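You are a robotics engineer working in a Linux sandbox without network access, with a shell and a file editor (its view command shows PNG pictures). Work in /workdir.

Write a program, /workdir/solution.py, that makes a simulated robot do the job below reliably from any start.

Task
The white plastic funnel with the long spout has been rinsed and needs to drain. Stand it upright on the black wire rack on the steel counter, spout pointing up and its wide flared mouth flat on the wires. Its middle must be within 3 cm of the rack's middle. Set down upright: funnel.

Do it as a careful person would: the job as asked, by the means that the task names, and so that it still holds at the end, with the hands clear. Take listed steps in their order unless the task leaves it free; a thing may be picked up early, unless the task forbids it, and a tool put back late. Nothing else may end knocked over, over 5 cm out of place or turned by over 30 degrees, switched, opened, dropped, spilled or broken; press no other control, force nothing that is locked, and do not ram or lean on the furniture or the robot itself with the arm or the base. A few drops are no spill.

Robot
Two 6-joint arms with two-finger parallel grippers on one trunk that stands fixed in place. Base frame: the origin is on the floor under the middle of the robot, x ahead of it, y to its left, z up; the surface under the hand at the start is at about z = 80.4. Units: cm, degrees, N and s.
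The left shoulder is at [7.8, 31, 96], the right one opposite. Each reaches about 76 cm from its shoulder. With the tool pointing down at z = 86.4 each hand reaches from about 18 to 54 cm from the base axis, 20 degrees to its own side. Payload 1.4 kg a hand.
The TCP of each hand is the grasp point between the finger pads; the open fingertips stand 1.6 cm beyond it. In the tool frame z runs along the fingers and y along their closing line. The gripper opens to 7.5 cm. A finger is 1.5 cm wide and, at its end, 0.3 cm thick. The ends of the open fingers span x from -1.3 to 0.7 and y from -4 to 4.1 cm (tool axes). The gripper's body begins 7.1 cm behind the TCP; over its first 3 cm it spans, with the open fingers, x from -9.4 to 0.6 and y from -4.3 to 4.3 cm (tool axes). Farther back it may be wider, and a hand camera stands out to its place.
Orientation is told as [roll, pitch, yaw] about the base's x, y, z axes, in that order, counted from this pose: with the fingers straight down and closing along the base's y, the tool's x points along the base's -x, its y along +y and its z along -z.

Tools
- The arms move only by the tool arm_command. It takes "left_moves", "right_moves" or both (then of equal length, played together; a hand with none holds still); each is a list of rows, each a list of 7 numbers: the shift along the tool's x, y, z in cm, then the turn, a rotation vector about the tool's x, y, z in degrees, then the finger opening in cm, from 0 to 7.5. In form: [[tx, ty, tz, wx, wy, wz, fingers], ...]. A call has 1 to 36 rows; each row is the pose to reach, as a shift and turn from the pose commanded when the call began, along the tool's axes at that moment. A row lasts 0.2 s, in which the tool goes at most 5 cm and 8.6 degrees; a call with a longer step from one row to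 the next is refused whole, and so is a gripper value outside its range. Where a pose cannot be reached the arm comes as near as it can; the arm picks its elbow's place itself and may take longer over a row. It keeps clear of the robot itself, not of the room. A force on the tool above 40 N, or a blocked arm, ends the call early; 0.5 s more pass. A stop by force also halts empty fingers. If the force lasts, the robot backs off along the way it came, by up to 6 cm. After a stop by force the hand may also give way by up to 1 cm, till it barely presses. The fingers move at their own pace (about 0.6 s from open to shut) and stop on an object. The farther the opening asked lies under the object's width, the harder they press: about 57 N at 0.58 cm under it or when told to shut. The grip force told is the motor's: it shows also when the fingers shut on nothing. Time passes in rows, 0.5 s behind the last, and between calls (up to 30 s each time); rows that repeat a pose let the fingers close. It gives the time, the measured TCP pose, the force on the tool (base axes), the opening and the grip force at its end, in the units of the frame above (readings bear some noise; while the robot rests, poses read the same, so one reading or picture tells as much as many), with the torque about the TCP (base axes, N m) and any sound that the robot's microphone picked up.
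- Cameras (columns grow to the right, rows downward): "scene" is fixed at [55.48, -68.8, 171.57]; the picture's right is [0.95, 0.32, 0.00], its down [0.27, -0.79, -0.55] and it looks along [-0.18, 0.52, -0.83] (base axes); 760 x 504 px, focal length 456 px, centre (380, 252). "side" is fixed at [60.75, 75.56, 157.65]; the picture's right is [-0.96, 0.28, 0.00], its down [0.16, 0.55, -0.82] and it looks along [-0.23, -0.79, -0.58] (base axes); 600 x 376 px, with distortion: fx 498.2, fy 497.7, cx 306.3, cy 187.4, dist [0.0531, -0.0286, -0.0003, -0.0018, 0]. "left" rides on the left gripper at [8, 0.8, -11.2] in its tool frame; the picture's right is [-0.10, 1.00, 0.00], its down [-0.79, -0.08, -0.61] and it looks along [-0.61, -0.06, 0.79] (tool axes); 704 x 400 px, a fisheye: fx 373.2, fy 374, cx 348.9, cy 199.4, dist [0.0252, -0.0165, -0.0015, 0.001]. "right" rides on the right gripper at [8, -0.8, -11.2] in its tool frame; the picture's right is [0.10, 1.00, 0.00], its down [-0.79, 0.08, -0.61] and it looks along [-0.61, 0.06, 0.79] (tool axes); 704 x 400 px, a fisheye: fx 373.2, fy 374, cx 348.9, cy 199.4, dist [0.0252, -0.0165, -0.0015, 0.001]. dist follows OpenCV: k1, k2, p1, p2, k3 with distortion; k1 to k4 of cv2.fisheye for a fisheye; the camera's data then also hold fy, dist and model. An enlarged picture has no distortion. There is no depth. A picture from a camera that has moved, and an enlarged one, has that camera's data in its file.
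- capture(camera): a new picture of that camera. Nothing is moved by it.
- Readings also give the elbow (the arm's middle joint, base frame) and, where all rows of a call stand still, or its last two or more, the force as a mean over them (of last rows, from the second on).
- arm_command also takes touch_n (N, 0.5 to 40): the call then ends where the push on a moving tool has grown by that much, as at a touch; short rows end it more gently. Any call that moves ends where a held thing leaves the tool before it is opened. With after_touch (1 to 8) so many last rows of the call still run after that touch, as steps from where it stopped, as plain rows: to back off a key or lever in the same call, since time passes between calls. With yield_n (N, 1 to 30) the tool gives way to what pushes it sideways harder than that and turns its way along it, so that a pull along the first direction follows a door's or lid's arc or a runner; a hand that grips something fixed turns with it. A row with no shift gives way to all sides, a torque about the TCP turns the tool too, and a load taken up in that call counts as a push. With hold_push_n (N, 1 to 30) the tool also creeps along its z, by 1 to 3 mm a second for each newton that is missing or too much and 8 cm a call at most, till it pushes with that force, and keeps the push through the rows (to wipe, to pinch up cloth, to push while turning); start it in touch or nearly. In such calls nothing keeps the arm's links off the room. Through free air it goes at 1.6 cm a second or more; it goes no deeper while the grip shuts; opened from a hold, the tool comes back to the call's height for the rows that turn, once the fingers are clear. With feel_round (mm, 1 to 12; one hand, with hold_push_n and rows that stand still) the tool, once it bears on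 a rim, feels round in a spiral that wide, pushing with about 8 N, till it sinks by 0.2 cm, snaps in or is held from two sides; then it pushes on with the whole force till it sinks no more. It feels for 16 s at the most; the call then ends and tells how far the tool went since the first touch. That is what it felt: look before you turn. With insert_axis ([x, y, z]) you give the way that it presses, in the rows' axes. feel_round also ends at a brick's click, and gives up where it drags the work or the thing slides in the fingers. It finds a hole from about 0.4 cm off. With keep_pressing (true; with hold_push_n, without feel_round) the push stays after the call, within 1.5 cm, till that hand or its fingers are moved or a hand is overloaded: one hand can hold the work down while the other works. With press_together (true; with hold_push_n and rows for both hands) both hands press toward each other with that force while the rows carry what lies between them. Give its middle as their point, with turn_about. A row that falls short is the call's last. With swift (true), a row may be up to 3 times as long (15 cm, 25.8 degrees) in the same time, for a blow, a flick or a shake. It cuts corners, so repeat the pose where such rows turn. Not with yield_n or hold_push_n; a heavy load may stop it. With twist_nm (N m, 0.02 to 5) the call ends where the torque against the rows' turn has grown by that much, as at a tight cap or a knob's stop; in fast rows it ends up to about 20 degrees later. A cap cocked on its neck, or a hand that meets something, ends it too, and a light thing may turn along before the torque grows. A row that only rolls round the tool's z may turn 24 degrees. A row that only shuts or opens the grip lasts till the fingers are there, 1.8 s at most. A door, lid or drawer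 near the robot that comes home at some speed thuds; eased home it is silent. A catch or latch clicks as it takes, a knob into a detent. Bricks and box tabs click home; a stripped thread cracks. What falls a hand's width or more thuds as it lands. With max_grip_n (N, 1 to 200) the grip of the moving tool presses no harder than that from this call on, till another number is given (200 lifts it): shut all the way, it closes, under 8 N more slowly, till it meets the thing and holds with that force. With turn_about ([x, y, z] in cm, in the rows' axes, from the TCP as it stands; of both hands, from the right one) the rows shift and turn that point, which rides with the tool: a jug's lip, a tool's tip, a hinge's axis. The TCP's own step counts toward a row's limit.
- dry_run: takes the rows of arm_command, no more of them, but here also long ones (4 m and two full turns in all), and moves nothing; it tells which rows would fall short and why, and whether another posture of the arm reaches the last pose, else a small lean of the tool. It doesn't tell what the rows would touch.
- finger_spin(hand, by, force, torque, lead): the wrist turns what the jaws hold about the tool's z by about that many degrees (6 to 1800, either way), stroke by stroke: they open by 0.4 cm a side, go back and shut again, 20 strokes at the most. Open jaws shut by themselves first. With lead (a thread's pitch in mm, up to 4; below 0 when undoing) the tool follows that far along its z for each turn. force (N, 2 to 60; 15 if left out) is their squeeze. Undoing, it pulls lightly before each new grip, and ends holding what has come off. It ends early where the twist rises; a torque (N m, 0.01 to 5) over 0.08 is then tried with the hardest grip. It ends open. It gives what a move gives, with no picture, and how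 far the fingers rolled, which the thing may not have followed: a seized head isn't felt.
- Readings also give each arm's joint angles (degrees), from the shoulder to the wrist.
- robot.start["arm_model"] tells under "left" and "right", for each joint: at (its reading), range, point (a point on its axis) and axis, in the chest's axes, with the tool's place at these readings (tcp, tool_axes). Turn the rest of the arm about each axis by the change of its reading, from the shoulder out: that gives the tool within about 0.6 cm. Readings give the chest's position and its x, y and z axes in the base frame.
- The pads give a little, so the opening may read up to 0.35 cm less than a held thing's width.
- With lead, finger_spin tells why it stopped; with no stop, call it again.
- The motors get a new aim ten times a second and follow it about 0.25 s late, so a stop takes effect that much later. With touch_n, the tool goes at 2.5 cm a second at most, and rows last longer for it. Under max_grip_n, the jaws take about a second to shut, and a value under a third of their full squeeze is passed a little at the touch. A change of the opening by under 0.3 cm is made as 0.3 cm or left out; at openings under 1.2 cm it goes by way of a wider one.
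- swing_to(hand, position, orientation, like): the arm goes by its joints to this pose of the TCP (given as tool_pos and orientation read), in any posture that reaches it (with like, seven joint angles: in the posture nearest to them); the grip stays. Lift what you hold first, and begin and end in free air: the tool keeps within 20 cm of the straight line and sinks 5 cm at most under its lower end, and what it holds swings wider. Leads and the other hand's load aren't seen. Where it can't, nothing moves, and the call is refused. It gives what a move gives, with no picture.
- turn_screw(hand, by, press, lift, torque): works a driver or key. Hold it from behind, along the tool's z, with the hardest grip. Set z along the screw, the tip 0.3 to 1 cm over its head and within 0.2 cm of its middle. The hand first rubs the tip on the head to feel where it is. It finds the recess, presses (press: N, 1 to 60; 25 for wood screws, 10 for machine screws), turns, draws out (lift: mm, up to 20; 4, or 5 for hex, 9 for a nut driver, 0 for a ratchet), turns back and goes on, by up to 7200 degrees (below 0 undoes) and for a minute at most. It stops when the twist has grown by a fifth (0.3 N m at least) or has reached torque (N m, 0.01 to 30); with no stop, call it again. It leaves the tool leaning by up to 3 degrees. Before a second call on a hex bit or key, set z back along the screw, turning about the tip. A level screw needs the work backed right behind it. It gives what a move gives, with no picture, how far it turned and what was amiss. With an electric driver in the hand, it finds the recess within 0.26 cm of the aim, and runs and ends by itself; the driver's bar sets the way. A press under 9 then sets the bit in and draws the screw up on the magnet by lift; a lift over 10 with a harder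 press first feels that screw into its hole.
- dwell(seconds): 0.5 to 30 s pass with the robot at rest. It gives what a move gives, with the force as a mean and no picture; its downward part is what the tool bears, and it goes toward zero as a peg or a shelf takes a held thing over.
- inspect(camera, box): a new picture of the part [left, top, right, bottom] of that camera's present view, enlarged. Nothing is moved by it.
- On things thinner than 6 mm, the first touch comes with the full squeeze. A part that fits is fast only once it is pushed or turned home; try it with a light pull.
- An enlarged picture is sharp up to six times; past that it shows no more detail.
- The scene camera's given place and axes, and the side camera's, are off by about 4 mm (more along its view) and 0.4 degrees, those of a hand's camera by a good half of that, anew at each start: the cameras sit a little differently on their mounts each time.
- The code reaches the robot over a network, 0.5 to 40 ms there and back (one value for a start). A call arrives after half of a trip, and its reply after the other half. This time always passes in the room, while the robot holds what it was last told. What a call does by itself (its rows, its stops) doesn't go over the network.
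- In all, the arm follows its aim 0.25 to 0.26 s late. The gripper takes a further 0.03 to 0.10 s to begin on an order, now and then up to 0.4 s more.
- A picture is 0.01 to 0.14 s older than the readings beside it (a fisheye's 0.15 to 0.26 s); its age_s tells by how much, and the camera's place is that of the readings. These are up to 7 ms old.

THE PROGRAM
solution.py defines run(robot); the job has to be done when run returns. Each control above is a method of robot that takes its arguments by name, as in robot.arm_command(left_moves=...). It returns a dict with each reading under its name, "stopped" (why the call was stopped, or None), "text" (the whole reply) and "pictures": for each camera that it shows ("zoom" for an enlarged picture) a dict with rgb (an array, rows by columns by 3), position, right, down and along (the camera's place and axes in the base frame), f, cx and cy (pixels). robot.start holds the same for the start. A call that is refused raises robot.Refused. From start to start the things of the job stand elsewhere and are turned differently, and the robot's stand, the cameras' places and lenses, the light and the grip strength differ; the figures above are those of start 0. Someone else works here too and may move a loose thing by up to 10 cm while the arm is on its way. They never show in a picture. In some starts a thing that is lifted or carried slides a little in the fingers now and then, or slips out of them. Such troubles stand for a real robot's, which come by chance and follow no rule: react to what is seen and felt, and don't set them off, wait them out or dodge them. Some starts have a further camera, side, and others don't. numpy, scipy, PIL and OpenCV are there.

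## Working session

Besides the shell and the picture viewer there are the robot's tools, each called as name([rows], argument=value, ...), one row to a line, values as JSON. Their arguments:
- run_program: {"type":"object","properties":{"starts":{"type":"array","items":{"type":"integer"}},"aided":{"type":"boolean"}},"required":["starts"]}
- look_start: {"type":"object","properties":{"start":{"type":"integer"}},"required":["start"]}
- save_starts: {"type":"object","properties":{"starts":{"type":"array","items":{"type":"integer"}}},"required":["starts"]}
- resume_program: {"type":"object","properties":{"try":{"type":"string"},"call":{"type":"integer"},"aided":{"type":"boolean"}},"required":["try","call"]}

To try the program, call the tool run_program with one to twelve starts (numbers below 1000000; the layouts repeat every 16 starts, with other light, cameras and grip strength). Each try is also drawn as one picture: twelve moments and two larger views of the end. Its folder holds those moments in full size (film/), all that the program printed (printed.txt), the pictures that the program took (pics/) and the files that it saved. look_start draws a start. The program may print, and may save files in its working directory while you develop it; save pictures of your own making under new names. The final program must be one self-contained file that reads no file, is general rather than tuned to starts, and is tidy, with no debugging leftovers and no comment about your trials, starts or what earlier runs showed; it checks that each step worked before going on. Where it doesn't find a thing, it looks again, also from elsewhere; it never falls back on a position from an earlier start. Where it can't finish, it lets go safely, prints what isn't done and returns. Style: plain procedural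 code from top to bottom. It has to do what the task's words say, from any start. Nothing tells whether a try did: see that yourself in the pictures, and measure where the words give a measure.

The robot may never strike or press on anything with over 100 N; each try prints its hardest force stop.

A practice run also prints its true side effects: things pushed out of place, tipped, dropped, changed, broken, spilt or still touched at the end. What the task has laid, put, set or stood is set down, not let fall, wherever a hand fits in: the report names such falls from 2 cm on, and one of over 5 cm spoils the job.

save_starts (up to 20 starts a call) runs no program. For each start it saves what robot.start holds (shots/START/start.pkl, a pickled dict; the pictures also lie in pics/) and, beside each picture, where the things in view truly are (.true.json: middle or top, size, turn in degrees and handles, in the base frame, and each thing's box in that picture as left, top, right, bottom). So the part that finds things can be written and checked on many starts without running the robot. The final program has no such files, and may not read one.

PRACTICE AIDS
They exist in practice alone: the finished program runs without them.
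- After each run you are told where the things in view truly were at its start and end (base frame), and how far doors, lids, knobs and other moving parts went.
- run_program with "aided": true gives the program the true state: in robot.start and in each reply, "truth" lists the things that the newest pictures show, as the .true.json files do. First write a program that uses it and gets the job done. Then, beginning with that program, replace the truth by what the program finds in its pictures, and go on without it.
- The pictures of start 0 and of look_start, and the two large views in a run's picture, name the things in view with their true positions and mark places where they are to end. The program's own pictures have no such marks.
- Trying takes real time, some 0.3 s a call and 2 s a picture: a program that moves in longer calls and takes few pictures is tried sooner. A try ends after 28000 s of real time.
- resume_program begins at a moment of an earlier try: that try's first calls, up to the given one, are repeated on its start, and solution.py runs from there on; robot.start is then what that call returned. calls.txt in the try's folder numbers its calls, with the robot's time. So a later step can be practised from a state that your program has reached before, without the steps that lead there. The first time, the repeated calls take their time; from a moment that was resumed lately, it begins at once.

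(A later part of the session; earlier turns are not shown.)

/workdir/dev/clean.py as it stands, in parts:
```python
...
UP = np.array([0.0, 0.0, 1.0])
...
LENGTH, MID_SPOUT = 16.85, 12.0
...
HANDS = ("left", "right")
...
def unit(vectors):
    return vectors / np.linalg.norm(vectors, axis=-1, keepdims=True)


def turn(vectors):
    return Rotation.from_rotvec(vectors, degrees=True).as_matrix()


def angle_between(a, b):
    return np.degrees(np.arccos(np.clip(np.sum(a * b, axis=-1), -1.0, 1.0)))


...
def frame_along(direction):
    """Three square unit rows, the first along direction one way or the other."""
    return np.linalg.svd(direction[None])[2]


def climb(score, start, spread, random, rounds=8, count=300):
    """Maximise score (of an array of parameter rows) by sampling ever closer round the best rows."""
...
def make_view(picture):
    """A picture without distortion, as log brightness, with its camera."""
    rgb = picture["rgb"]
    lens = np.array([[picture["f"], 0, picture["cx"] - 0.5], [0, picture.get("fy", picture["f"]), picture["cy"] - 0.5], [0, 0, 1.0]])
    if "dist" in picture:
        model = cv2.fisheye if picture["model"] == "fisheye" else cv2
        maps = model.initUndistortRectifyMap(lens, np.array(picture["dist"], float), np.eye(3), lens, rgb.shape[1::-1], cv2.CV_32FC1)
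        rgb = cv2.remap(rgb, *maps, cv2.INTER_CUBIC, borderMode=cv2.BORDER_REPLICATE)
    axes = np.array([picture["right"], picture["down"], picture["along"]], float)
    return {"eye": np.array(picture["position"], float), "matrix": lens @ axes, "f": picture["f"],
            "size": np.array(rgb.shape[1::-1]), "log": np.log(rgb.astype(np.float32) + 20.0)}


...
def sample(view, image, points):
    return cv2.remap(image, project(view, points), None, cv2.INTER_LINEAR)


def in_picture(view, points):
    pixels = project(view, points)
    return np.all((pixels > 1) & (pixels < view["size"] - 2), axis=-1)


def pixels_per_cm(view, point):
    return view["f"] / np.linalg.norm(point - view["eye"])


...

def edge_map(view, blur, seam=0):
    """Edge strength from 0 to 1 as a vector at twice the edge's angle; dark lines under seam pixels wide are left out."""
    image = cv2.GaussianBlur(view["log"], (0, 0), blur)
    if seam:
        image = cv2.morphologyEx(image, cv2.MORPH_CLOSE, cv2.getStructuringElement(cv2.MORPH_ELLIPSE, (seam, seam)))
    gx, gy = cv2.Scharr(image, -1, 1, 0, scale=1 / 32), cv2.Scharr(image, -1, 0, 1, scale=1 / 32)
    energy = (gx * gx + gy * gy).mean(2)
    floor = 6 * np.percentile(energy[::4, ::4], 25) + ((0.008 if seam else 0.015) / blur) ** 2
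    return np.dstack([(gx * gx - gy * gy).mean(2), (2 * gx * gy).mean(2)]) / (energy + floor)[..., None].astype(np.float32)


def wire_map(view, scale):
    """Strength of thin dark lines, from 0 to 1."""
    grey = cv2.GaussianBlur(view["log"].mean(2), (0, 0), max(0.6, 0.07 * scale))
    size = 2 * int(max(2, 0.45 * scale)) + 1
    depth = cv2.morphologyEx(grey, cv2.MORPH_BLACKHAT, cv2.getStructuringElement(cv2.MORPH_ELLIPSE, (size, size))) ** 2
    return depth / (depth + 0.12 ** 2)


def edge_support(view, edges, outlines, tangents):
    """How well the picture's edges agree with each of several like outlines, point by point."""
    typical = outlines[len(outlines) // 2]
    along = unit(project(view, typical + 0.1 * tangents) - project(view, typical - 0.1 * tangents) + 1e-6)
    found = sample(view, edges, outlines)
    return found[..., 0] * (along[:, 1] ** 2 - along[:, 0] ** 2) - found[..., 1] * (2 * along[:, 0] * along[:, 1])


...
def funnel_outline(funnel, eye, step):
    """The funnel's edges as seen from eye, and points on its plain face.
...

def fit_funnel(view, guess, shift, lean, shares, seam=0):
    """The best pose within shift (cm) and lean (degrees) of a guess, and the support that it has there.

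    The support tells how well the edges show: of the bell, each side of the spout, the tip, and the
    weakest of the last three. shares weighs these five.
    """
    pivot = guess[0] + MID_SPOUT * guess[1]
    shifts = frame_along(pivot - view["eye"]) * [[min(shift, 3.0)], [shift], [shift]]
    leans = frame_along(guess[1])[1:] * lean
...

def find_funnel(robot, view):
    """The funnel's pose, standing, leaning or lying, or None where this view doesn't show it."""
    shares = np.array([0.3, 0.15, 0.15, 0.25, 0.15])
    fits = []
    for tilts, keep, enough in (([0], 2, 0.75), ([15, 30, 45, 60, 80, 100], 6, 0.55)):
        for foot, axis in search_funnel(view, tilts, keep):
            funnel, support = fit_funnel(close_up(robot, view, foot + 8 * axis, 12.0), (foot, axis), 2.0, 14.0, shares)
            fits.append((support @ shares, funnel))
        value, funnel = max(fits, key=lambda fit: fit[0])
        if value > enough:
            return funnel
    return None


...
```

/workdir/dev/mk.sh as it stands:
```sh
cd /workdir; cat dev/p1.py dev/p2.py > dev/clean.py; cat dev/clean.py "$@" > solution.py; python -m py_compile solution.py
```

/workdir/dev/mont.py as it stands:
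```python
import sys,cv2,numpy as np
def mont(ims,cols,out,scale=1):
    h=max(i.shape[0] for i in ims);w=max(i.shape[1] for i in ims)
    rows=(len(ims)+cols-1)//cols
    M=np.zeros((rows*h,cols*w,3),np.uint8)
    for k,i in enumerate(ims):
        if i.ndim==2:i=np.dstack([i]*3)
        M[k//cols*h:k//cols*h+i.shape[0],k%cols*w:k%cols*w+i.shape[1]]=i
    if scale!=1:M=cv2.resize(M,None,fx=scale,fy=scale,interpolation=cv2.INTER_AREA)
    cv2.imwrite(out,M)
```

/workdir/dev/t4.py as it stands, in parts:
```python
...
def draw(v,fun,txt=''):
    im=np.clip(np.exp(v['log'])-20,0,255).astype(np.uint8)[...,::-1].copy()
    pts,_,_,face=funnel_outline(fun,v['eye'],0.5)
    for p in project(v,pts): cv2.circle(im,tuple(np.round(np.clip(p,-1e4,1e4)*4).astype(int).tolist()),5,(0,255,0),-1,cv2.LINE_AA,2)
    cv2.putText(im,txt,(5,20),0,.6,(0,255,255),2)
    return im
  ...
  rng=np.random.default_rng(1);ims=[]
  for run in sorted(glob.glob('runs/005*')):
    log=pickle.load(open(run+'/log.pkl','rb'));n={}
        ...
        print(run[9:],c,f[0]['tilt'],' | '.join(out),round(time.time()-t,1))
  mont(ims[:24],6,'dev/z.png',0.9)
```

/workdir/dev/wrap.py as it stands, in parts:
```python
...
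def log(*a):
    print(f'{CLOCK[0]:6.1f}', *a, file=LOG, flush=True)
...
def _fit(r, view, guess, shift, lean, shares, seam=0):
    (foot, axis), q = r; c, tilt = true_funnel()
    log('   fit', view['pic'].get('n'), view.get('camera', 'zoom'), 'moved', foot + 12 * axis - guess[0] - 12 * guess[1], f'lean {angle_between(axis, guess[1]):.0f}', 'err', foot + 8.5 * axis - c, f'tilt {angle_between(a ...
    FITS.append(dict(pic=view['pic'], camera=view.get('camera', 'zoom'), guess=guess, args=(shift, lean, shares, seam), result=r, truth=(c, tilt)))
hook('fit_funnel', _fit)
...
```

run_program(starts=[0,6,13], aided=true)

```text
start 0: the program ran to its end; ended at 77 s after 48 calls; force stops 0; side effects: none; picture: runs/008_start0/film.png
truly, at the start (base frame, cm): stuffing funnel middle [47.0, 18.0, 90.0], turned -90.0 degrees; cooling rack middle [46.9, -26.4, 81.3], turned 73.0 degrees; steel mixing bowl middle [47.0, 18.0, 84.9], turned -90.0 degrees
truly, at the end (base frame, cm): stuffing funnel middle [48.3, -26.2, 90.7], turned -131.0 degrees; cooling rack middle [46.9, -26.4, 81.3], turned 73.0 degrees; plastic sheet middle [38.5, -67.5, 79.4], its own corners [[25.5, -50.9, 74.5], [27.2, -81.2, 71.3], [58.0, -83.4, 82.2], [60.8, -53.3, 81.0]], 63% lying open; bench scraper middle [46.6, -57.9, 81.6], turned 175.0 degrees
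The spout isn't seen where it was; looking again.
Done: the funnel stands on its mouth in the middle of the rack.

start 6: the program ran to its end; ended at 79 s after 47 calls; force stops 0; side effects: none; picture: runs/008_start6/film.png
truly, at the start (base frame, cm): stuffing funnel middle [67.0, 13.0, 90.0], turned -90.0 degrees; cooling rack middle [60.4, -30.8, 81.3], turned 85.0 degrees; steel mixing bowl middle [67.0, 13.0, 84.9], turned -90.0 degrees
truly, at the end (base frame, cm): stuffing funnel middle [61.6, -30.8, 90.7], turned -131.0 degrees; cooling rack middle [60.4, -30.8, 81.3], turned 85.0 degrees
The spout isn't seen where it was; looking again.
Done: the funnel stands on its mouth in the middle of the rack.

start 13: the program ran to its end; ended at 52 s after 36 calls; force stops 0; side effects: none; picture: runs/008_start13/film.png
truly, at the start (base frame, cm): stuffing funnel middle [57.0, 28.0, 90.0], turned -90.0 degrees; cooling rack middle [49.7, -10.0, 81.3], turned -90.0 degrees; bench scraper middle [52.4, -47.8, 81.6], turned 176.0 degrees; plastic sheet middle [48.6, -57.5, 79.4], its own corners [[34.9, -41.0, 74.6], [37.8, -71.1, 71.4], [68.1, -73.3, 82.0], [70.9, -43.4, 81.1]], 64% lying open; steel mixing bowl middle [57.0, 28.0, 84.9], turned -90.0 degrees
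truly, at the end (base frame, cm): stuffing funnel middle [50.9, -11.3, 90.7], turned -128.0 degrees; cooling rack middle [49.7, -10.0, 81.3], turned -90.0 degrees
Done: the funnel stands on its mouth in the middle of the rack.
```

```bash
cd /workdir; for s in 0 6 13; do echo "== $s"; cat runs/008_start$s/log.txt; done
```

```text
== 0
   9.3    rack 6 err [-0.88 -0.2   0.74] [0.76 0.78]
   9.3    fit 7 zoom moved [ 0.37 -0.87  0.59] lean 0 err [-1.15  0.11  0.59] tilt 0/0 [0.5  0.85 0.99 0.93 0.85] 0.79
   9.3    fit 8 zoom moved [ 0.05  0.38 -0.98] lean 3 err [34.6  33.22 -0.98] tilt 3/0 [0.21 0.84 0.8  0.09 0.09] 0.35
   9.3 SURVEY foot [45.8  18.05 81.35] axis [0.01 0.01 1.  ] rack [ 46.02 -26.6   82.2   72.79] bowl [45.8  18.55] off 44.65 true 44.40
   9.3 PLAN ('right', array([10.5, 30. ]), array([50., 51.,  8., 30.,  0.,  0.]))
  18.6    fit 11 right moved [-3.3  -0.14 -2.05] lean 8 err [-3.98  0.03 -2.17] tilt 7/0 [0.   0.49 0.12 0.84 0.12] 0.40
  18.6 PICK_UP False at [40.96 12.06 96.32] lag [-0.17 -0.35  0.11] w 7.49 true [47. 18. 90.] 0
  28.3 LET_GO None at [ 10.28 -54.26 107.86] lag [ 0.02 -0.07  0.01] w 7.49 true [47. 18. 90.] 0
  28.3    rack 17 err [-0.88 -0.2   0.73] [0.76 0.78]
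  28.3    fit 18 zoom moved [ 0.31 -0.33  0.07] lean 1 err [-1.21  0.63  0.07] tilt 1/0 [0.5  0.83 0.99 0.95 0.83] 0.79
  28.3    fit 19 zoom moved [-0.02  0.07 -0.74] lean 3 err [34.53 32.87 -0.73] tilt 3/0 [0.19 0.85 0.78 0.06 0.06] 0.33
  28.3 SURVEY foot [45.74 18.56 80.84] axis [0.01 0.01 1.  ] rack [ 46.02 -26.6   82.2   72.79] bowl [45.8  18.55] off 45.16 true 44.40
  28.3 PLAN ('right', array([10.5, 30. ]), array([51., 51.,  7., 31., -0., -0.]))
  37.4    fit 22 right moved [ 0.8  -0.38  0.6 ] lean 6 err [-0.09  0.15 -0.04] tilt 5/0 [0.01 0.83 0.72 0.27 0.27] 0.44
  40.0    fit 24 right moved [1.53 1.2  2.92] lean 5 err [0.53 1.62 2.27] tilt 5/0 [0.04 0.98 0.97 0.97 0.97] 0.88
  44.4 PICK_UP True at [47.61 20.26 94.39] lag [-0.13 -0.05  0.54] w 3.38 true [46.4 18.4 90.1] 2
  44.4    place (array([ 46.02, -26.6 ,  82.2 ]), 'off 0.0')
  48.1       carry True [ 47.02  19.42 105.27] w 3.38 [ 45.7  17.6 101. ] 3
  51.6       carry True [ 53.24   2.59 103.37] w 3.38 [51.5  1.5 99.4] 3
  55.2       carry True [ 52.91 -14.12  98.19] w 3.38 [ 51.1 -14.5  94.5] 3
  57.9       carry True [ 48.31 -26.75  98.14] w 3.38 [ 46.6 -26.5  94.5] 3
  57.9 CARRY True at [ 48.31 -26.75  98.14] lag [-0.23  0.09 -0.6 ] w 3.38 true [ 46.6 -26.5  94.5] 3
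  57.9    rack 32 err [-0.88 -0.2   0.72] [0.67 0.62]
  57.9    fit 33 zoom moved [0.32 0.1  1.45] lean 4 err [-0.51 -0.02  1.16] tilt 4/3 [ 0.78  0.14 -0.04  0.06 -0.04] 0.63
  57.9    place (array([ 46.02, -26.6 ,  82.2 ]), 'off 0.0')
  61.2       step -2.0 z 96.80 lag 0.06 foot 84.7 tilt 3
  62.1       step -0.8 z 95.94 lag 0.00 foot 83.8 tilt 3
  63.1       step -0.8 z 95.05 lag -0.09 foot 83.0 tilt 3
  64.0       step -0.8 z 94.55 lag 0.21 foot 82.5 tilt 3
  64.9       step -0.8 z 94.63 lag 1.09 foot 82.5 tilt 3
  65.8       step -0.8 z 94.70 lag 1.96 foot 82.6 tilt 5
  66.8       step 0.8 z 94.75 lag 1.21 foot 82.6 tilt 4
  66.8 SET_DOWN None at [ 49.27 -26.74  94.75] lag [0.73 0.1  1.21] w 3.38 true [ 48.  -26.5  91.1] 4
  75.6 LET_GO None at [ 10.26 -54.46 107.86] lag [-0.   -0.27  0.01] w 7.46 true [ 48.3 -26.2  90.7] 0
  75.6    rack 46 err [-0.88 -0.19  0.69] [0.77 0.67]
  75.6    fit 47 zoom moved [ 0.36 -0.63  1.07] lean 1 err [-0.97  0.05  0.37] tilt 1/0 [0.85 0.83 0.84 0.95 0.83] 0.87
  75.6    fit 48 zoom moved [0.39 1.34 1.97] lean 3 err [-17.82  59.68   1.27] tilt 3/0 [0.14 0.11 0.94 0.21 0.11] 0.27
  75.6 SURVEY foot [ 47.27 -26.18  81.89] axis [0.01 0.   1.  ] rack [ 46.02 -26.59  82.2   72.8 ] bowl [44.8  19.55] off 1.31 true 1.41
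== 6
   8.2    rack 6 err [ 0.06  1.01 -0.3 ] [0.68 0.83]
   8.2    fit 7 zoom moved [-0.52 -0.59  0.47] lean 0 err [-0.51  0.39  0.47] tilt 0/0 [0.45 0.94 0.99 0.93 0.93] 0.80
   8.2    fit 8 zoom moved [0.19 0.4  0.43] lean 3 err [-41.15 -12.01   0.44] tilt 3/0 [0.16 0.3  0.92 0.16 0.16] 0.29
   8.2 SURVEY foot [66.52 13.34 82.27] axis [-0.    0.01  1.  ] rack [ 60.46 -29.79  82.2   85.76] bowl [67.02 13.84] off 43.55 true 44.29
   8.2 PLAN ('right', array([10.5, 10. ]), array([36., 59.,  4., 10., -0., -0.]))
  18.2    fit 11 right moved [ 0.6  -0.81 -0.79] lean 1 err [ 0.03 -0.42 -0.02] tilt 1/0 [0.   0.66 0.37 0.7  0.37] 0.49
  20.7    fit 13 right moved [-1.74  1.   -1.51] lean 11 err [-1.13  0.17 -1.46] tilt 12/0 [0.   0.31 0.6  0.2  0.2 ] 0.28
  20.7 PICK_UP False at [64.19 10.54 93.13] lag [-0.16  0.07  0.75] w 7.5 true [67. 13. 90.] 0
  32.4 LET_GO None at [ 10.2  -54.19 107.77] lag [-0.06 -0.   -0.08] w 7.5 true [67. 13. 90.] 0
  32.4    rack 19 err [ 0.06  1.   -0.29] [0.69 0.83]
  32.4    fit 20 zoom moved [-0.39 -0.44  0.34] lean 0 err [-0.39  0.53  0.34] tilt 0/0 [0.43 0.94 0.98 0.93 0.93] 0.79
  32.4    fit 21 zoom moved [-0.31 -0.56 -2.01] lean 3 err [-40.63 -10.08  -2.  ] tilt 3/0 [0.15 0.4  0.93 0.17 0.17] 0.31
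  32.4 SURVEY foot [66.61 13.47 82.13] axis [0.   0.01 1.  ] rack [ 60.46 -29.8   82.2   85.77] bowl [67.02 13.84] off 43.70 true 44.29
  32.4 PLAN ('right', array([10.5, 10. ]), array([36., 59.,  4., 10., -0., -0.]))
  42.4    fit 24 right moved [ 0.62 -0.93 -0.69] lean 2 err [ 0.29 -0.32 -0.06] tilt 1/0 [0.   0.62 0.38 0.69 0.38] 0.48
  45.1    fit 26 right moved [-2.25  0.48 -1.48] lean 7 err [-1.69 -0.2  -1.51] tilt 8/0 [0.   0.45 0.53 0.22 0.22] 0.30
  49.0 PICK_UP True at [67.61 12.82 91.85] lag [-0.04  0.09  0.77] w 3.73 true [67.1 12.8 90. ] 2
  49.0    place (array([ 60.46, -29.8 ,  82.2 ]), 'off 0.0')
  52.5       carry True [ 66.7   12.14 100.28] w 3.54 [66.3 12.4 96. ] 2
  56.1       carry True [ 68.91  -4.44 100.47] w 3.54 [68.6 -4.2 96.4] 2
  59.2       carry True [ 66.05 -19.24  95.27] w 3.54 [ 65.8 -19.   91.4] 2
  61.7       carry True [ 60.7  -30.88  95.5 ] w 3.54 [ 60.6 -30.8  91.7] 2
  61.7 CARRY True at [ 60.7  -30.88  95.5 ] lag [-0.14  0.17 -1.07] w 3.54 true [ 60.6 -30.8  91.7] 2
  61.7    rack 34 err [-0.24  0.89  0.14] [0.45 0.43]
  61.7    fit 35 zoom moved [ 0.55 -0.12 -2.32] lean 3 err [0.24 0.93 0.19] tilt 3/2 [0.82 0.42 0.35 0.51 0.35] 0.74
  61.7    place (array([ 60.16, -29.91,  82.2 ]), 'off 0.0')
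  65.0       step -2.0 z 94.58 lag 0.01 foot 82.4 tilt 2
  65.9       step -0.8 z 94.60 lag 0.83 foot 82.4 tilt 2
  66.8       step -0.8 z 94.62 lag 1.65 foot 82.5 tilt 3
  67.7       step 0.8 z 94.67 lag 0.90 foot 82.5 tilt 3
  67.7 SET_DOWN None at [ 61.22 -31.04  94.67] lag [0.38 0.01 0.9 ] w 3.54 true [ 61.4 -30.9  91. ] 3
  77.9 LET_GO None at [ 10.21 -54.19 107.77] lag [-0.05 -0.   -0.08] w 7.5 true [ 61.6 -30.8  90.7] 0
  77.9    rack 45 err [ 0.08  1.01 -0.33] [0.66 0.71]
  77.9    fit 46 zoom moved [-0.31 -0.14  0.35] lean 1 err [ 0.56  1.13 -0.35] tilt 1/0 [0.92 0.9  0.92 0.95 0.9 ] 0.92
  77.9    fit 47 zoom moved [0.3  0.21 0.61] lean 4 err [-35.6   31.64  -0.08] tilt 4/0 [0.21 0.26 0.95 0.19 0.19] 0.32
  77.9 SURVEY foot [ 62.09 -29.73  82.17] axis [0.01 0.01 1.  ] rack [ 60.48 -29.79  82.2   85.75] bowl [67.02 13.84] off 1.61 true 1.20
== 13
   5.8    TEXT 3 clock: 5.8 left_tool_pos: [10.34, 54.33, 107.76] left_orientation: [0.2, -19.9, 80.0] left_wrist_force: [1.4, 2.4, 0.5] left_moment: [0.03, 0.0, 0.02] left_grip_width: 7.5 left_gripper_force: 0.1 left_joint angles: [-79.8, -9.9, 0.0, 90.7, 79.3, 90.2, 0.1] left_elbow: [5.61, 27.5, 122.01] right_tool
   7.5    rack 6 err [ 0.23 -0.21 -0.47] [0.83 0.77]
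   7.5    fit 7 zoom moved [ 0.27 -0.01 -0.19] lean 1 err [ 0.25 -0.05 -0.19] tilt 1/0 [0.53 0.86 0.99 0.92 0.86] 0.80
   7.5    fit 8 zoom moved [-0.21 -0.27 -1.02] lean 5 err [-31.02  -8.52  -1.  ] tilt 5/0 [0.21 0.43 0.88 0.18 0.18] 0.33
   7.5 SURVEY foot [57.2  27.83 81.79] axis [0.01 0.01 1.  ] rack [ 49.93 -10.21  82.2   89.87] bowl [57.2  27.83] off 38.73 true 38.69
   7.5 PLAN ('left', array([10.5, 30. ]), array([-2., 40.,  8., 30., -1., -0.]))
  15.2    fit 11 left moved [-0.56 -0.37 -0.52] lean 1 err [-0.36 -0.42 -0.24] tilt 1/0 [0.   0.88 0.97 0.66 0.66] 0.70
  17.7    fit 13 left moved [0.33 0.22 0.15] lean 1 err [-0.06 -0.25 -0.08] tilt 2/0 [0.3  0.92 1.   0.9  0.9 ] 0.86
  21.4 PICK_UP True at [57.52 27.66 91.79] lag [-0.25  0.11  0.  ] w 3.72 true [57.1 27.7 90.1] 2
  21.4    place (array([ 49.93, -10.21,  82.2 ]), 'off 0.0')
  24.9       carry True [ 57.64  27.64 101.95] w 3.74 [ 57.1  27.7 100.1] 3
  27.6       carry True [ 58.04  14.18 103.52] w 3.74 [ 57.6  14.3 101.8] 3
  30.8       carry True [55.26  1.27 95.67] w 3.74 [54.9  1.4 93.8] 3
  33.5       carry True [ 49.88 -10.56  95.73] w 3.74 [ 49.7 -10.4  93.9] 3
  33.5 CARRY True at [ 49.88 -10.56  95.73] lag [-0.17  0.3   0.03] w 3.74 true [ 49.7 -10.4  93.9] 3
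  33.5    rack 21 err [ 0.2  -0.23 -0.38] [0.65 0.59]
  33.5    fit 22 zoom moved [-0.39 -0.7   0.35] lean 2 err [-0.06 -0.4   0.65] tilt 2/3 [ 0.77  0.86 -0.06  0.43 -0.06] 0.70
  33.5    place (array([ 49.9 , -10.23,  82.2 ]), 'off 0.0')
  36.8       step -2.0 z 93.92 lag 0.22 foot 83.5 tilt 3
  37.7       step -0.8 z 93.23 lag 0.33 foot 82.9 tilt 3
  38.6       step -0.8 z 92.84 lag 0.74 foot 82.5 tilt 3
  39.5       step -0.8 z 92.82 lag 1.52 foot 82.5 tilt 3
  40.4       step -0.8 z 92.85 lag 2.35 foot 82.5 tilt 4
  41.3       step 0.8 z 92.89 lag 1.59 foot 82.5 tilt 4
  41.3 SET_DOWN None at [ 50.53 -11.17  92.89] lag [ 0.48 -0.31  1.59] w 3.74 true [ 50.4 -11.2  91. ] 4
  51.4 LET_GO None at [ 10.35  54.4  107.73] lag [ 0.09  0.21 -0.12] w 7.5 true [ 50.9 -11.3  90.7] 0
  51.4    rack 34 err [ 0.23 -0.2  -0.47] [0.83 0.67]
  51.4    fit 35 zoom moved [-0.08 -0.15  0.29] lean 1 err [ 0.48  0.12 -0.41] tilt 1/0 [0.85 0.93 0.96 0.95 0.93] 0.92
  51.4    fit 36 zoom moved [-0.2   0.28  0.49] lean 4 err [-24.98  30.39  -0.2 ] tilt 4/0 [0.21 0.38 0.87 0.19 0.19] 0.32
  51.4 SURVEY foot [ 51.3  -11.27  82.26] axis [0.01 0.01 1.  ] rack [ 49.93 -10.2   82.2   89.87] bowl [57.2  27.83] off 1.73 true 1.77
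```

View /workdir/runs/008_start6/film.png

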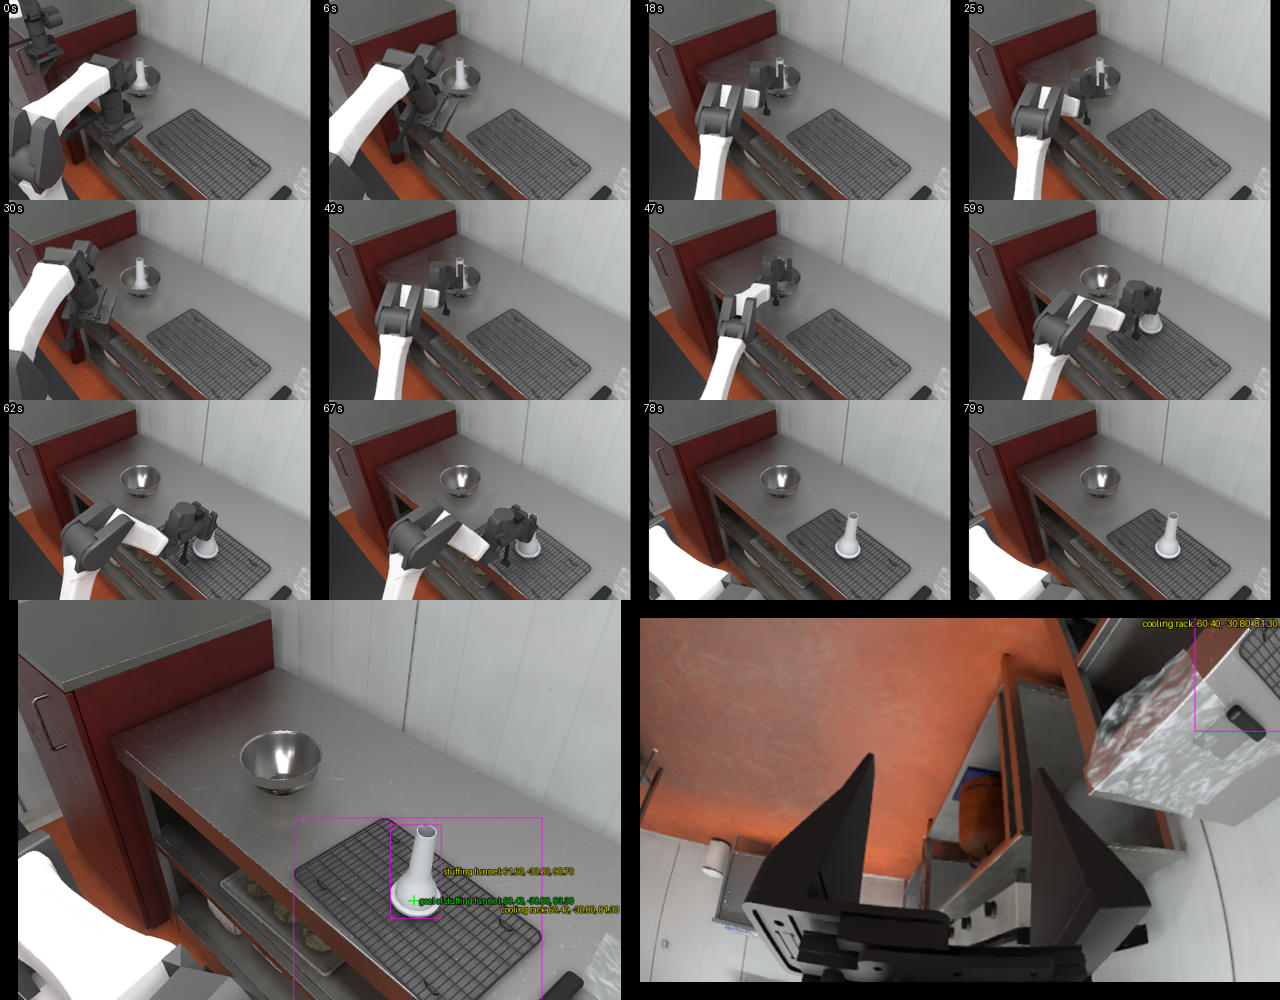

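```bash
cd /workdir; cat > dev/show.py <<'E'
import sys,pickle,glob
sys.path.insert(0,'dev')
from clean import *
from t4 import draw
from mont import mont
kind=sys.argv[1];ims=[]
for pat in sys.argv[2:]:
  for run in sorted(glob.glob('runs/'+pat)):
    for f in pickle.load(open(run+'/fits.pkl','rb')):
        hand=f['camera'] in HANDS
        if (kind=='hand')!=hand: continue
        v=make_view(f['pic']);im=draw(v,f['result'][0])
        if hand:
            e=edge_map(v,np.clip(0.07*pixels_per_cm(v,f['guess'][0]+12*f['guess'][1]),0.8,1.5),9);e=(np.hypot(e[...,0],e[...,1])*255).astype(np.uint8)
            im=np.hstack([im[:,190:520],np.dstack([e]*3)[:,190:520]])
        else: im=cv2.resize(im,(456,302))[:,70:380].copy()
        cv2.putText(im,f"{run[5:]} {f['pic'].get('n')} {f['result'][1].round(2)[:4]}",(5,20),0,.5,(0,255,255),1);ims.append(im)
mont(ims[:36],3 if kind=='hand' else 6,'dev/z.png',0.95)
E
python dev/show.py hand '008*'
```

```text
(no output)
```

View /workdir/dev/z.png

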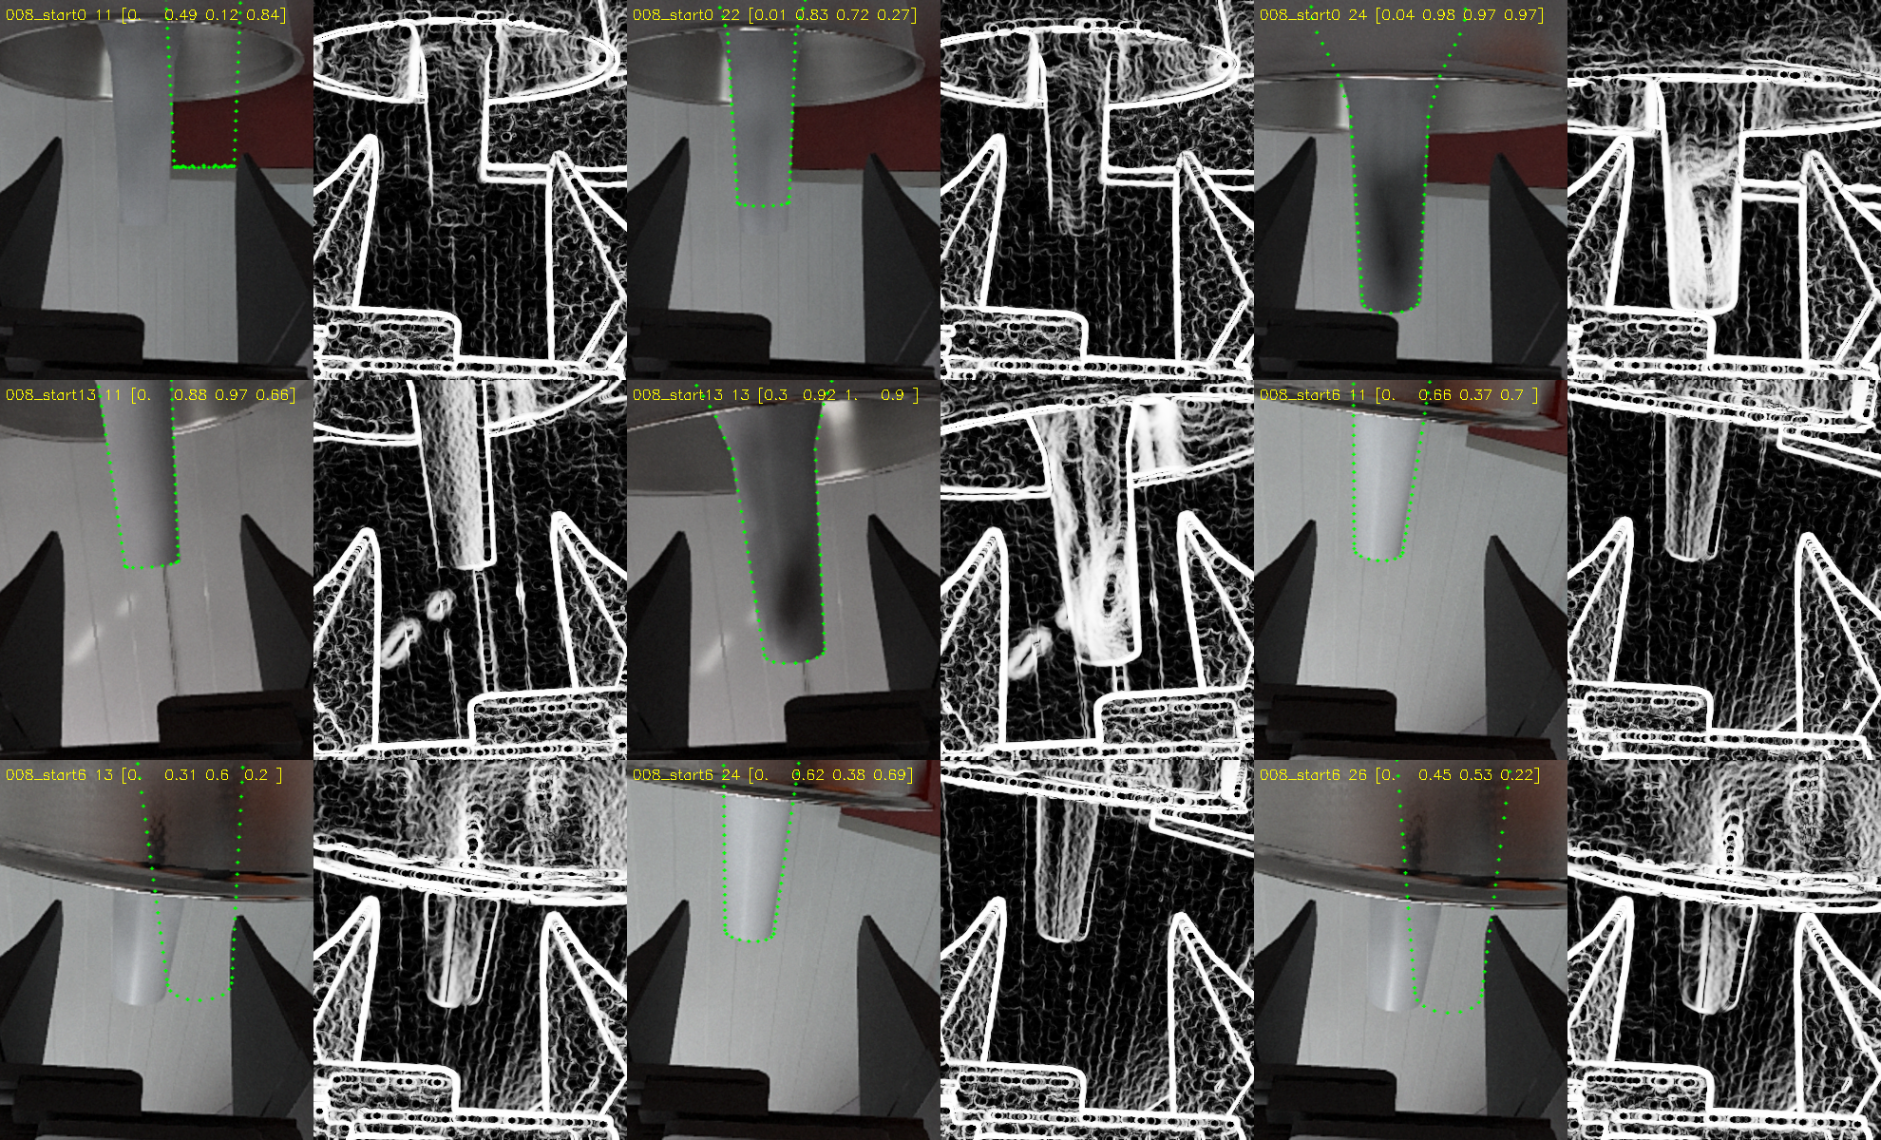

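```bash
cd /workdir; python - <<'E'
import sys,pickle,glob
sys.path.insert(0,'dev')
from clean import *
from mont import mont
ims=[]
def tens(image):
    gx, gy = cv2.Scharr(image, -1, 1, 0, scale=1 / 32), cv2.Scharr(image, -1, 0, 1, scale=1 / 32)
    return (gx * gx + gy * gy).mean(2)
P=[f['pic'] for run in sorted(glob.glob('runs/008*')) for f in pickle.load(open(run+'/fits.pkl','rb')) if f['camera'] in HANDS]
P=[P[i] for i in (0,1,3,5)]
for r in ('005_start4','005_start8'):
    P+=[p for tag,c,p,T,_ in pickle.load(open(f'runs/{r}/log.pkl','rb')) if tag=='pre' and c in HANDS][:1]
for p in P:
    v=make_view(p);L=v['log'];C=L-L.mean(2,keepdims=True)
    Cb=cv2.GaussianBlur(C,(0,0),2.5);e=tens(Cb);fl=np.percentile(e,25);print(np.sqrt(fl), np.sqrt(np.percentile(tens(cv2.GaussianBlur(L,(0,0),1.3)),25)))
    a=np.clip(128+2500*(Cb-np.median(Cb,(0,1))),0,255).astype(np.uint8)[...,::-1]
    s=(255*e/(e+10*fl)).astype(np.uint8)
    ims.append(np.hstack([np.clip(np.exp(L)-20,0,255).astype(np.uint8)[:,190:520,::-1],a[:,190:520],np.dstack([s]*3)[:,190:520]]))
mont(ims,2,'dev/z.png',0.9)
E
```

```text
0.00045943583 0.0035852406
0.00046560256 0.0036821563
0.00039315555 0.0030736434
0.00036005993 0.0028918206
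0.0004527801 0.003541593
0.00024010883 0.0020110572
```

View /workdir/dev/z.png

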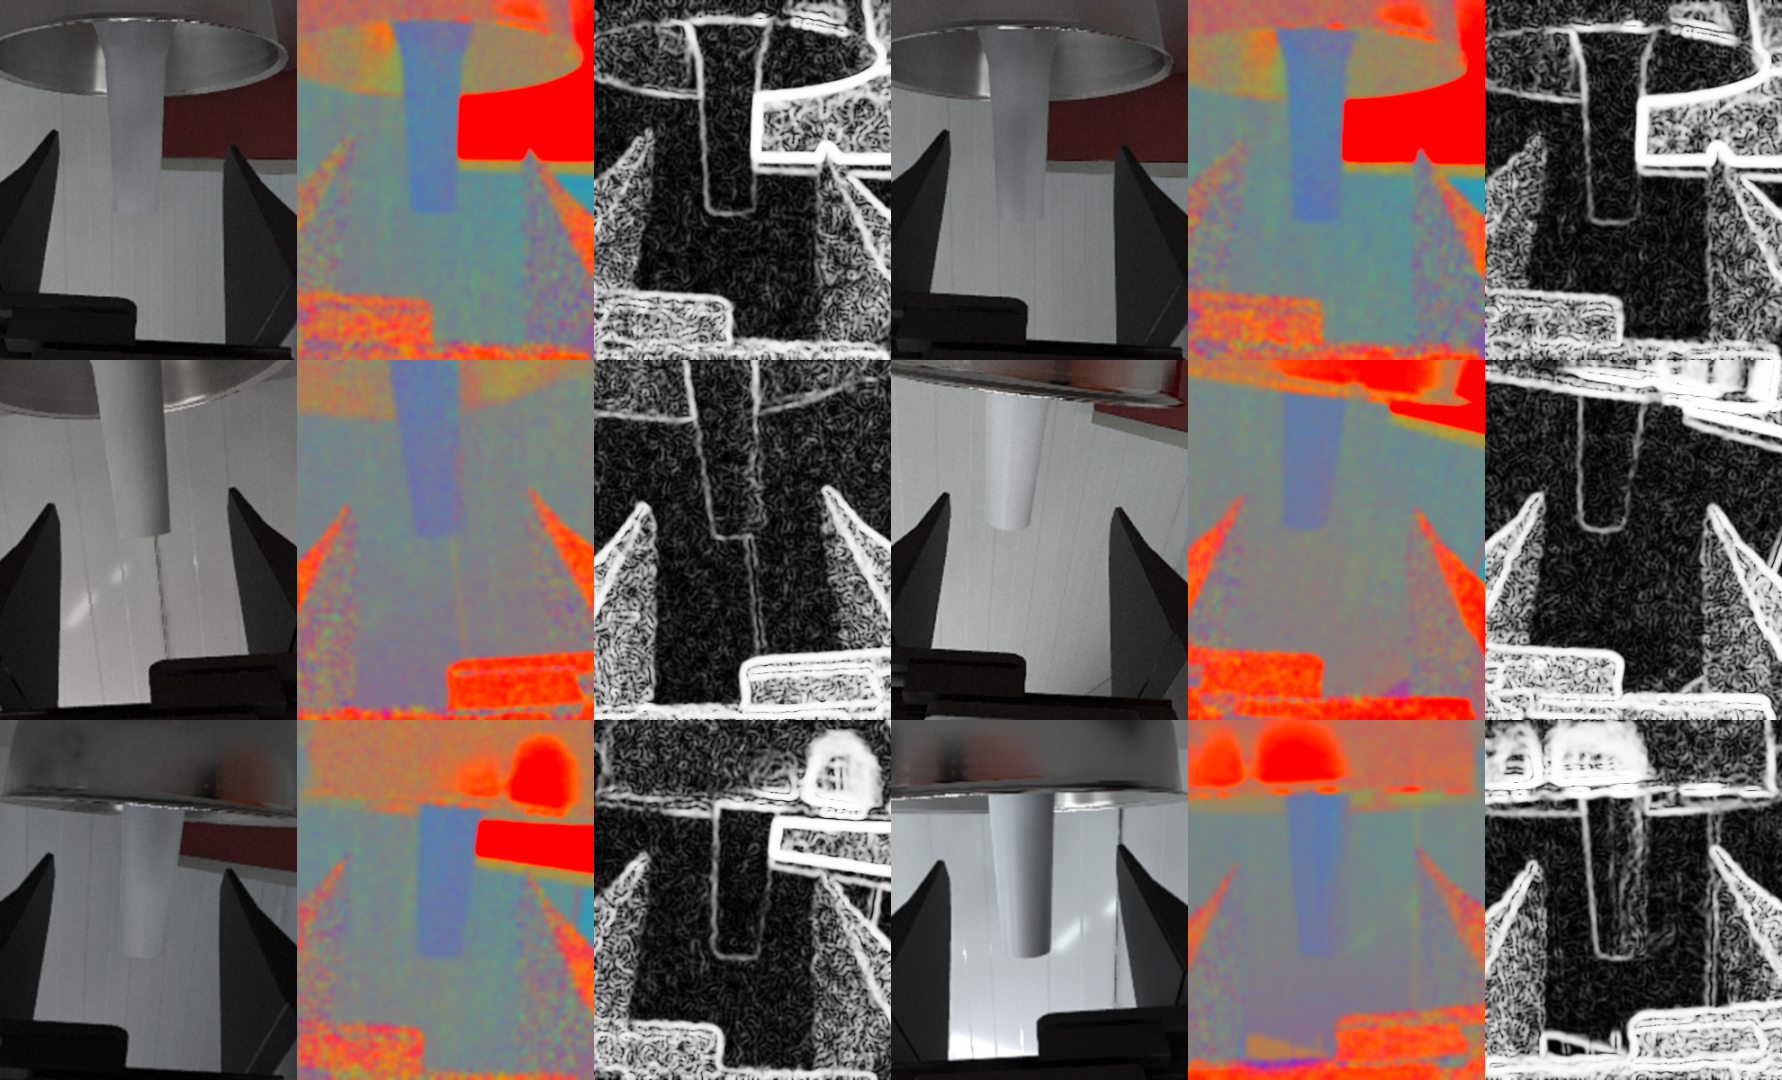

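```bash
cd /workdir; python - <<'E'
s=open('dev/p1.py').read()
a=s.index('def edge_map'); b=s.index('def wire_map')
s=s[:a]+'''def edge_map(view, blur):
    """Edge strength from 0 to 1, as a vector at twice the edge's angle."""
    image = cv2.GaussianBlur(view["log"], (0, 0), blur)
    gx, gy = cv2.Scharr(image, -1, 1, 0, scale=1 / 32), cv2.Scharr(image, -1, 0, 1, scale=1 / 32)
    energy = (gx * gx + gy * gy).mean(2)
    floor = 6 * np.percentile(energy[::4, ::4], 25) + (0.015 / blur) ** 2
    return np.dstack([(gx * gx - gy * gy).mean(2), (2 * gx * gy).mean(2)]) / (energy + floor)[..., None].astype(np.float32)


def blue_map(view, blur):
    """How bluish the picture is, whatever its brightness."""
    red, green, blue = cv2.split(np.log(cv2.GaussianBlur(view["rgb"], (0, 0), blur) + 2.0))
    return blue - 0.7 * green - 0.3 * red


'''+s[b:]
s=s.replace('''    return {"eye": np.array(picture["position"], float), "matrix": lens @ axes, "f": picture["f"],
            "size": np.array(rgb.shape[1::-1]), "log": np.log(rgb.astype(np.float32) + 20.0)}''','''    rgb = rgb.astype(np.float32)
    return {"eye": np.array(picture["position"], float), "matrix": lens @ axes, "f": picture["f"],
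            "size": np.array(rgb.shape[1::-1]), "rgb": rgb, "log": np.log(rgb + 20.0)}''').replace("A picture without distortion, as log brightness, with its camera.","A picture without distortion, also as log brightness, with its camera.")
a=s.index('def fit_funnel'); b=s.index('def find_funnel')
s=s[:a]+'''def fit_funnel(view, guess, shift, lean, shares, tint=0.0):
    """The best pose within shift (cm) and lean (degrees) of a guess, and the support that it has there.

    The support tells how well the outline shows: at the bell, each side of the spout, the tip, and the
    weakest of the last three. shares weighs these five. Against a white wall the funnel shows mainly by
    being bluer; tint is the part of the support that comes from this rather than from edges.
    """
    pivot = guess[0] + MID_SPOUT * guess[1]
    shifts = frame_along(pivot - view["eye"]) * [[min(shift, 3.0)], [shift], [shift]]
    leans = frame_along(guess[1])[1:] * lean
    scale = pixels_per_cm(view, pivot)
    sharp, wires = edge_map(view, np.clip(0.07 * scale, 0.8, 1.5)), wire_map(view, scale)
    stages = [(spread, cv2.GaussianBlur(sharp, (0, 0), blur * scale), blue_map(view, (0.08 + blur / 2) * scale), 0.12 + blur)
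              for spread, blur in ((0.6, 0.2), (0.25, 0.08), (0.1, 0.02))]
    random = np.random.default_rng(0)

    def pose(row):
        axis = turn(row[3:] @ leans) @ guess[1]
        return pivot + row[:3] @ shifts - MID_SPOUT * axis, axis

    def outline(row):
        foot, axis = pose(row)
        points, tangents, parts, face = funnel_outline((foot, axis), view["eye"], 0.5)
        normals = unit(np.cross(tangents, points - view["eye"]))
        core = foot + np.clip((points - foot) @ axis, 2.0, LENGTH - 2.0)[:, None] * axis
        normals *= np.sign(np.sum(normals * (points - core), axis=1, keepdims=True))
        members = (parts == np.arange(4)[:, None]) & in_picture(view, points)
        points, face = ((p - pivot - row[:3] @ shifts) @ turn(row[3:] @ leans) for p in (points, face))
        return points, tangents, normals, members / np.maximum(members.sum(1, keepdims=True), [[25], [8], [8], [5]]), face

    def match(rows, edges, blue, gap, points, tangents, normals, members, face):
        turns, places = turn(rows[:, 3:] @ leans).transpose(0, 2, 1), (pivot + rows[:, :3] @ shifts)[:, None]
        outlines = points @ turns + places
        found = edge_support(view, edges, outlines, tangents)
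        if tint:
            bluer = sample(view, blue, outlines - gap * normals) - sample(view, blue, outlines + gap * normals)
            found = (1 - tint) * found + tint * np.tanh(bluer / 0.02)
        support = found @ members.T
        support = np.column_stack([support, support[:, 1:].min(1)])
        clutter = sample(view, wires, face @ turns + places).mean(1)
        stray = np.sum(0.01 * rows ** 2 + np.maximum(np.abs(rows) - 1, 0), axis=1)
        return support @ shares - 0.3 * clutter - stray, support

    seeds = random.uniform(-1, 1, (12000, 5))
    fits = []
    for row in seeds[np.argsort(-match(seeds, *stages[0][1:], *outline(np.zeros(5)))[0])[:6]]:
        for spread, *maps in stages:
            lines = outline(row)
            row, value = climb(lambda rows: match(rows, *maps, *lines)[0], row, spread / np.array([shift] * 3 + [lean / 6] * 2), random, 6)
        fits.append((value, row))
    row = max(fits, key=lambda fit: fit[0])[1]
    return pose(row), match(row[None], *stages[-1][1:], *outline(row))[1][0]


'''+s[b:]
open('dev/p1.py','w').write(s)
E
sed -i 's/seam=0/tint=0.0/; s/shares, seam)/shares, tint)/' dev/wrap.py; sh dev/mk.sh dev/wrap.py
cat > dev/t7.py <<'E'
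import sys,pickle,glob,time
sys.path.insert(0,'dev')
from clean import *
from t4 import draw
from mont import mont
cases=[]
if 'old' in sys.argv:
  for run in sorted(glob.glob('runs/005*')):
    for tag,c,p,T,r in pickle.load(open(run+'/log.pkl','rb')):
        f=[t for t in T if 'funnel' in t['name']]
        if c in HANDS and tag=='pre' and f: cases.append((run[5:],p,(np.array(f[0]['centre'])-[0,0,8.5],UP),4))
for pat in sys.argv[2:]:
  for run in sorted(glob.glob('runs/'+pat)):
    cases+=[(f"{run[5:]} {f['pic']['n']}",f['pic'],f['guess'],f['args'][0]) for f in pickle.load(open(run+'/fits.pkl','rb')) if f['camera'] in HANDS]
rng=np.random.default_rng(0);ims=[];tint=float(sys.argv[1]);sh=np.array([0.1,0.2,0.2,0.3,0.2])
for name,p,g,reach in cases:
    v=make_view(p);t=time.time()
    fun,q=fit_funnel(v,g,reach,9,sh,tint)
    s=f'{name} {fun[0]+11*fun[1]-g[0]-11*g[1]} {angle_between(fun[1],g[1]):.0f} {q[:4]} {q@sh:.2f} {time.time()-t:.1f}s'
    for sg in(-1,1):
        _,q2=fit_funnel(v,(g[0]+sg*8.5*p['right'],g[1]),4,9,sh,tint); s+=f' | false {q2[4]:.2f} {q2@sh:.2f}'
    print(s)
    im=draw(v,fun)[:,190:520].copy();cv2.putText(im,name,(5,20),0,.6,(0,255,255),2);ims.append(im)
mont(ims[:32],8,'dev/z.png',0.72)
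E
python dev/t7.py 0.7 old '008*'
```

```text
005_start0 [ 0.97 -0.48 -0.38] 3 [0.02 0.62 0.65 0.59] 0.55 0.8s | false 0.05 0.16 | false 0.23 0.36
005_start0 [ 0.78 -0.98  0.16] 1 [0.3  0.45 0.68 0.63] 0.54 0.7s | false 0.21 0.25 | false 0.07 0.28
005_start0 [0.19 0.02 1.27] 6 [0.33 0.52 0.79 0.64] 0.59 0.7s | false 0.24 0.28 | false 0.15 0.29
005_start0 [-0.07  0.04  1.02] 6 [0.28 0.5  0.77 0.6 ] 0.56 0.8s | false 0.24 0.23 | false 0.06 0.25
005_start0 [0.2  0.12 1.22] 7 [0.33 0.49 0.79 0.61] 0.57 0.7s | false 0.12 0.20 | false 0.03 0.25
005_start13 [-0.09 -0.3  -0.43] 2 [0.04 0.64 0.62 0.54] 0.52 0.7s | false 0.09 0.21 | false 0.09 0.21
005_start13 [ 0.22 -0.57 -0.01] 3 [-0.05  0.62  0.48  0.43] 0.43 0.7s | false 0.09 0.23 | false 0.14 0.22
005_start13 [-0.14  0.17 -0.35] 12 [-0.02  0.64  0.5   0.54] 0.49 0.7s | false 0.06 0.19 | false 0.18 0.24
005_start3 [2.4  0.73 0.7 ] 4 [-0.02  0.53  0.45  0.47] 0.42 0.7s | false 0.05 0.30 | false 0.05 0.21
005_start4 [0.03 0.97 2.6 ] 1 [0.06 0.61 0.5  0.48] 0.47 0.7s | false 0.20 0.32 | false 0.28 0.32
005_start4 [0.28 0.22 1.84] 3 [0.2  0.64 0.7  0.75] 0.64 0.7s | false 0.00 0.16 | false 0.11 0.28
005_start4 [ 0.04 -0.17  1.99] 1 [0.44 0.45 0.74 0.55] 0.54 0.7s | false 0.26 0.31 | false 0.11 0.32
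005_start4 [-0.04  0.25  1.96] 3 [0.39 0.45 0.79 0.6 ] 0.56 0.6s | false 0.09 0.25 | false 0.07 0.30
005_start6 [ 1.66 -0.91  0.12] 4 [-0.12  0.4   0.31  0.41] 0.31 0.7s | false 0.06 0.19 | false 0.11 0.25
005_start6 [ 0.78  0.02 -0.14] 0 [0.17 0.42 0.47 0.33] 0.36 0.7s | false 0.08 0.22 | false 0.09 0.29
005_start8 [-0.6  -0.81  2.11] 5 [-0.03  0.61  0.59  0.49] 0.48 0.7s | false 0.11 0.23 | false 0.18 0.24
005_start8 [-0.59 -1.17  1.91] 12 [-0.14  0.51  0.73  0.51] 0.49 0.7s | false 0.07 0.16 | false 0.12 0.22
008_start0 11 [0.91 0.45 1.81] 5 [0.29 0.73 0.82 0.56] 0.62 0.6s | false 0.12 0.30 | false 0.18 0.23
008_start0 22 [1.26 0.37 2.48] 5 [0.25 0.73 0.77 0.48] 0.57 0.6s | false 0.16 0.30 | false 0.30 0.28
008_start0 24 [1.18 0.56 2.54] 5 [0.14 0.75 0.7  0.77] 0.68 0.7s | false 0.14 0.31 | false 0.16 0.23
008_start13 11 [-0.27 -0.42 -0.47] 5 [0.   0.64 0.58 0.5 ] 0.50 0.5s | false 0.10 0.21 | false 0.12 0.21
008_start13 13 [0.47 0.12 0.2 ] 2 [0.23 0.69 0.55 0.55] 0.55 0.6s | false 0.08 0.21 | false 0.25 0.31
008_start6 11 [ 1.68 -0.16 -0.21] 1 [0.02 0.39 0.42 0.62] 0.43 0.6s | false 0.09 0.33 | false 0.13 0.27
008_start6 13 [1.07 0.74 1.  ] 4 [0.07 0.23 0.34 0.55] 0.33 0.7s | false 0.42 0.41 | false 0.39 0.36
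008_start6 24 [ 1.33 -0.47 -0.18] 3 [0.03 0.34 0.44 0.58] 0.40 0.7s | false 0.12 0.33 | false 0.12 0.25
008_start6 26 [0.62 0.48 0.9 ] 6 [0.07 0.23 0.36 0.61] 0.35 0.7s | false 0.33 0.43 | false 0.40 0.38
```

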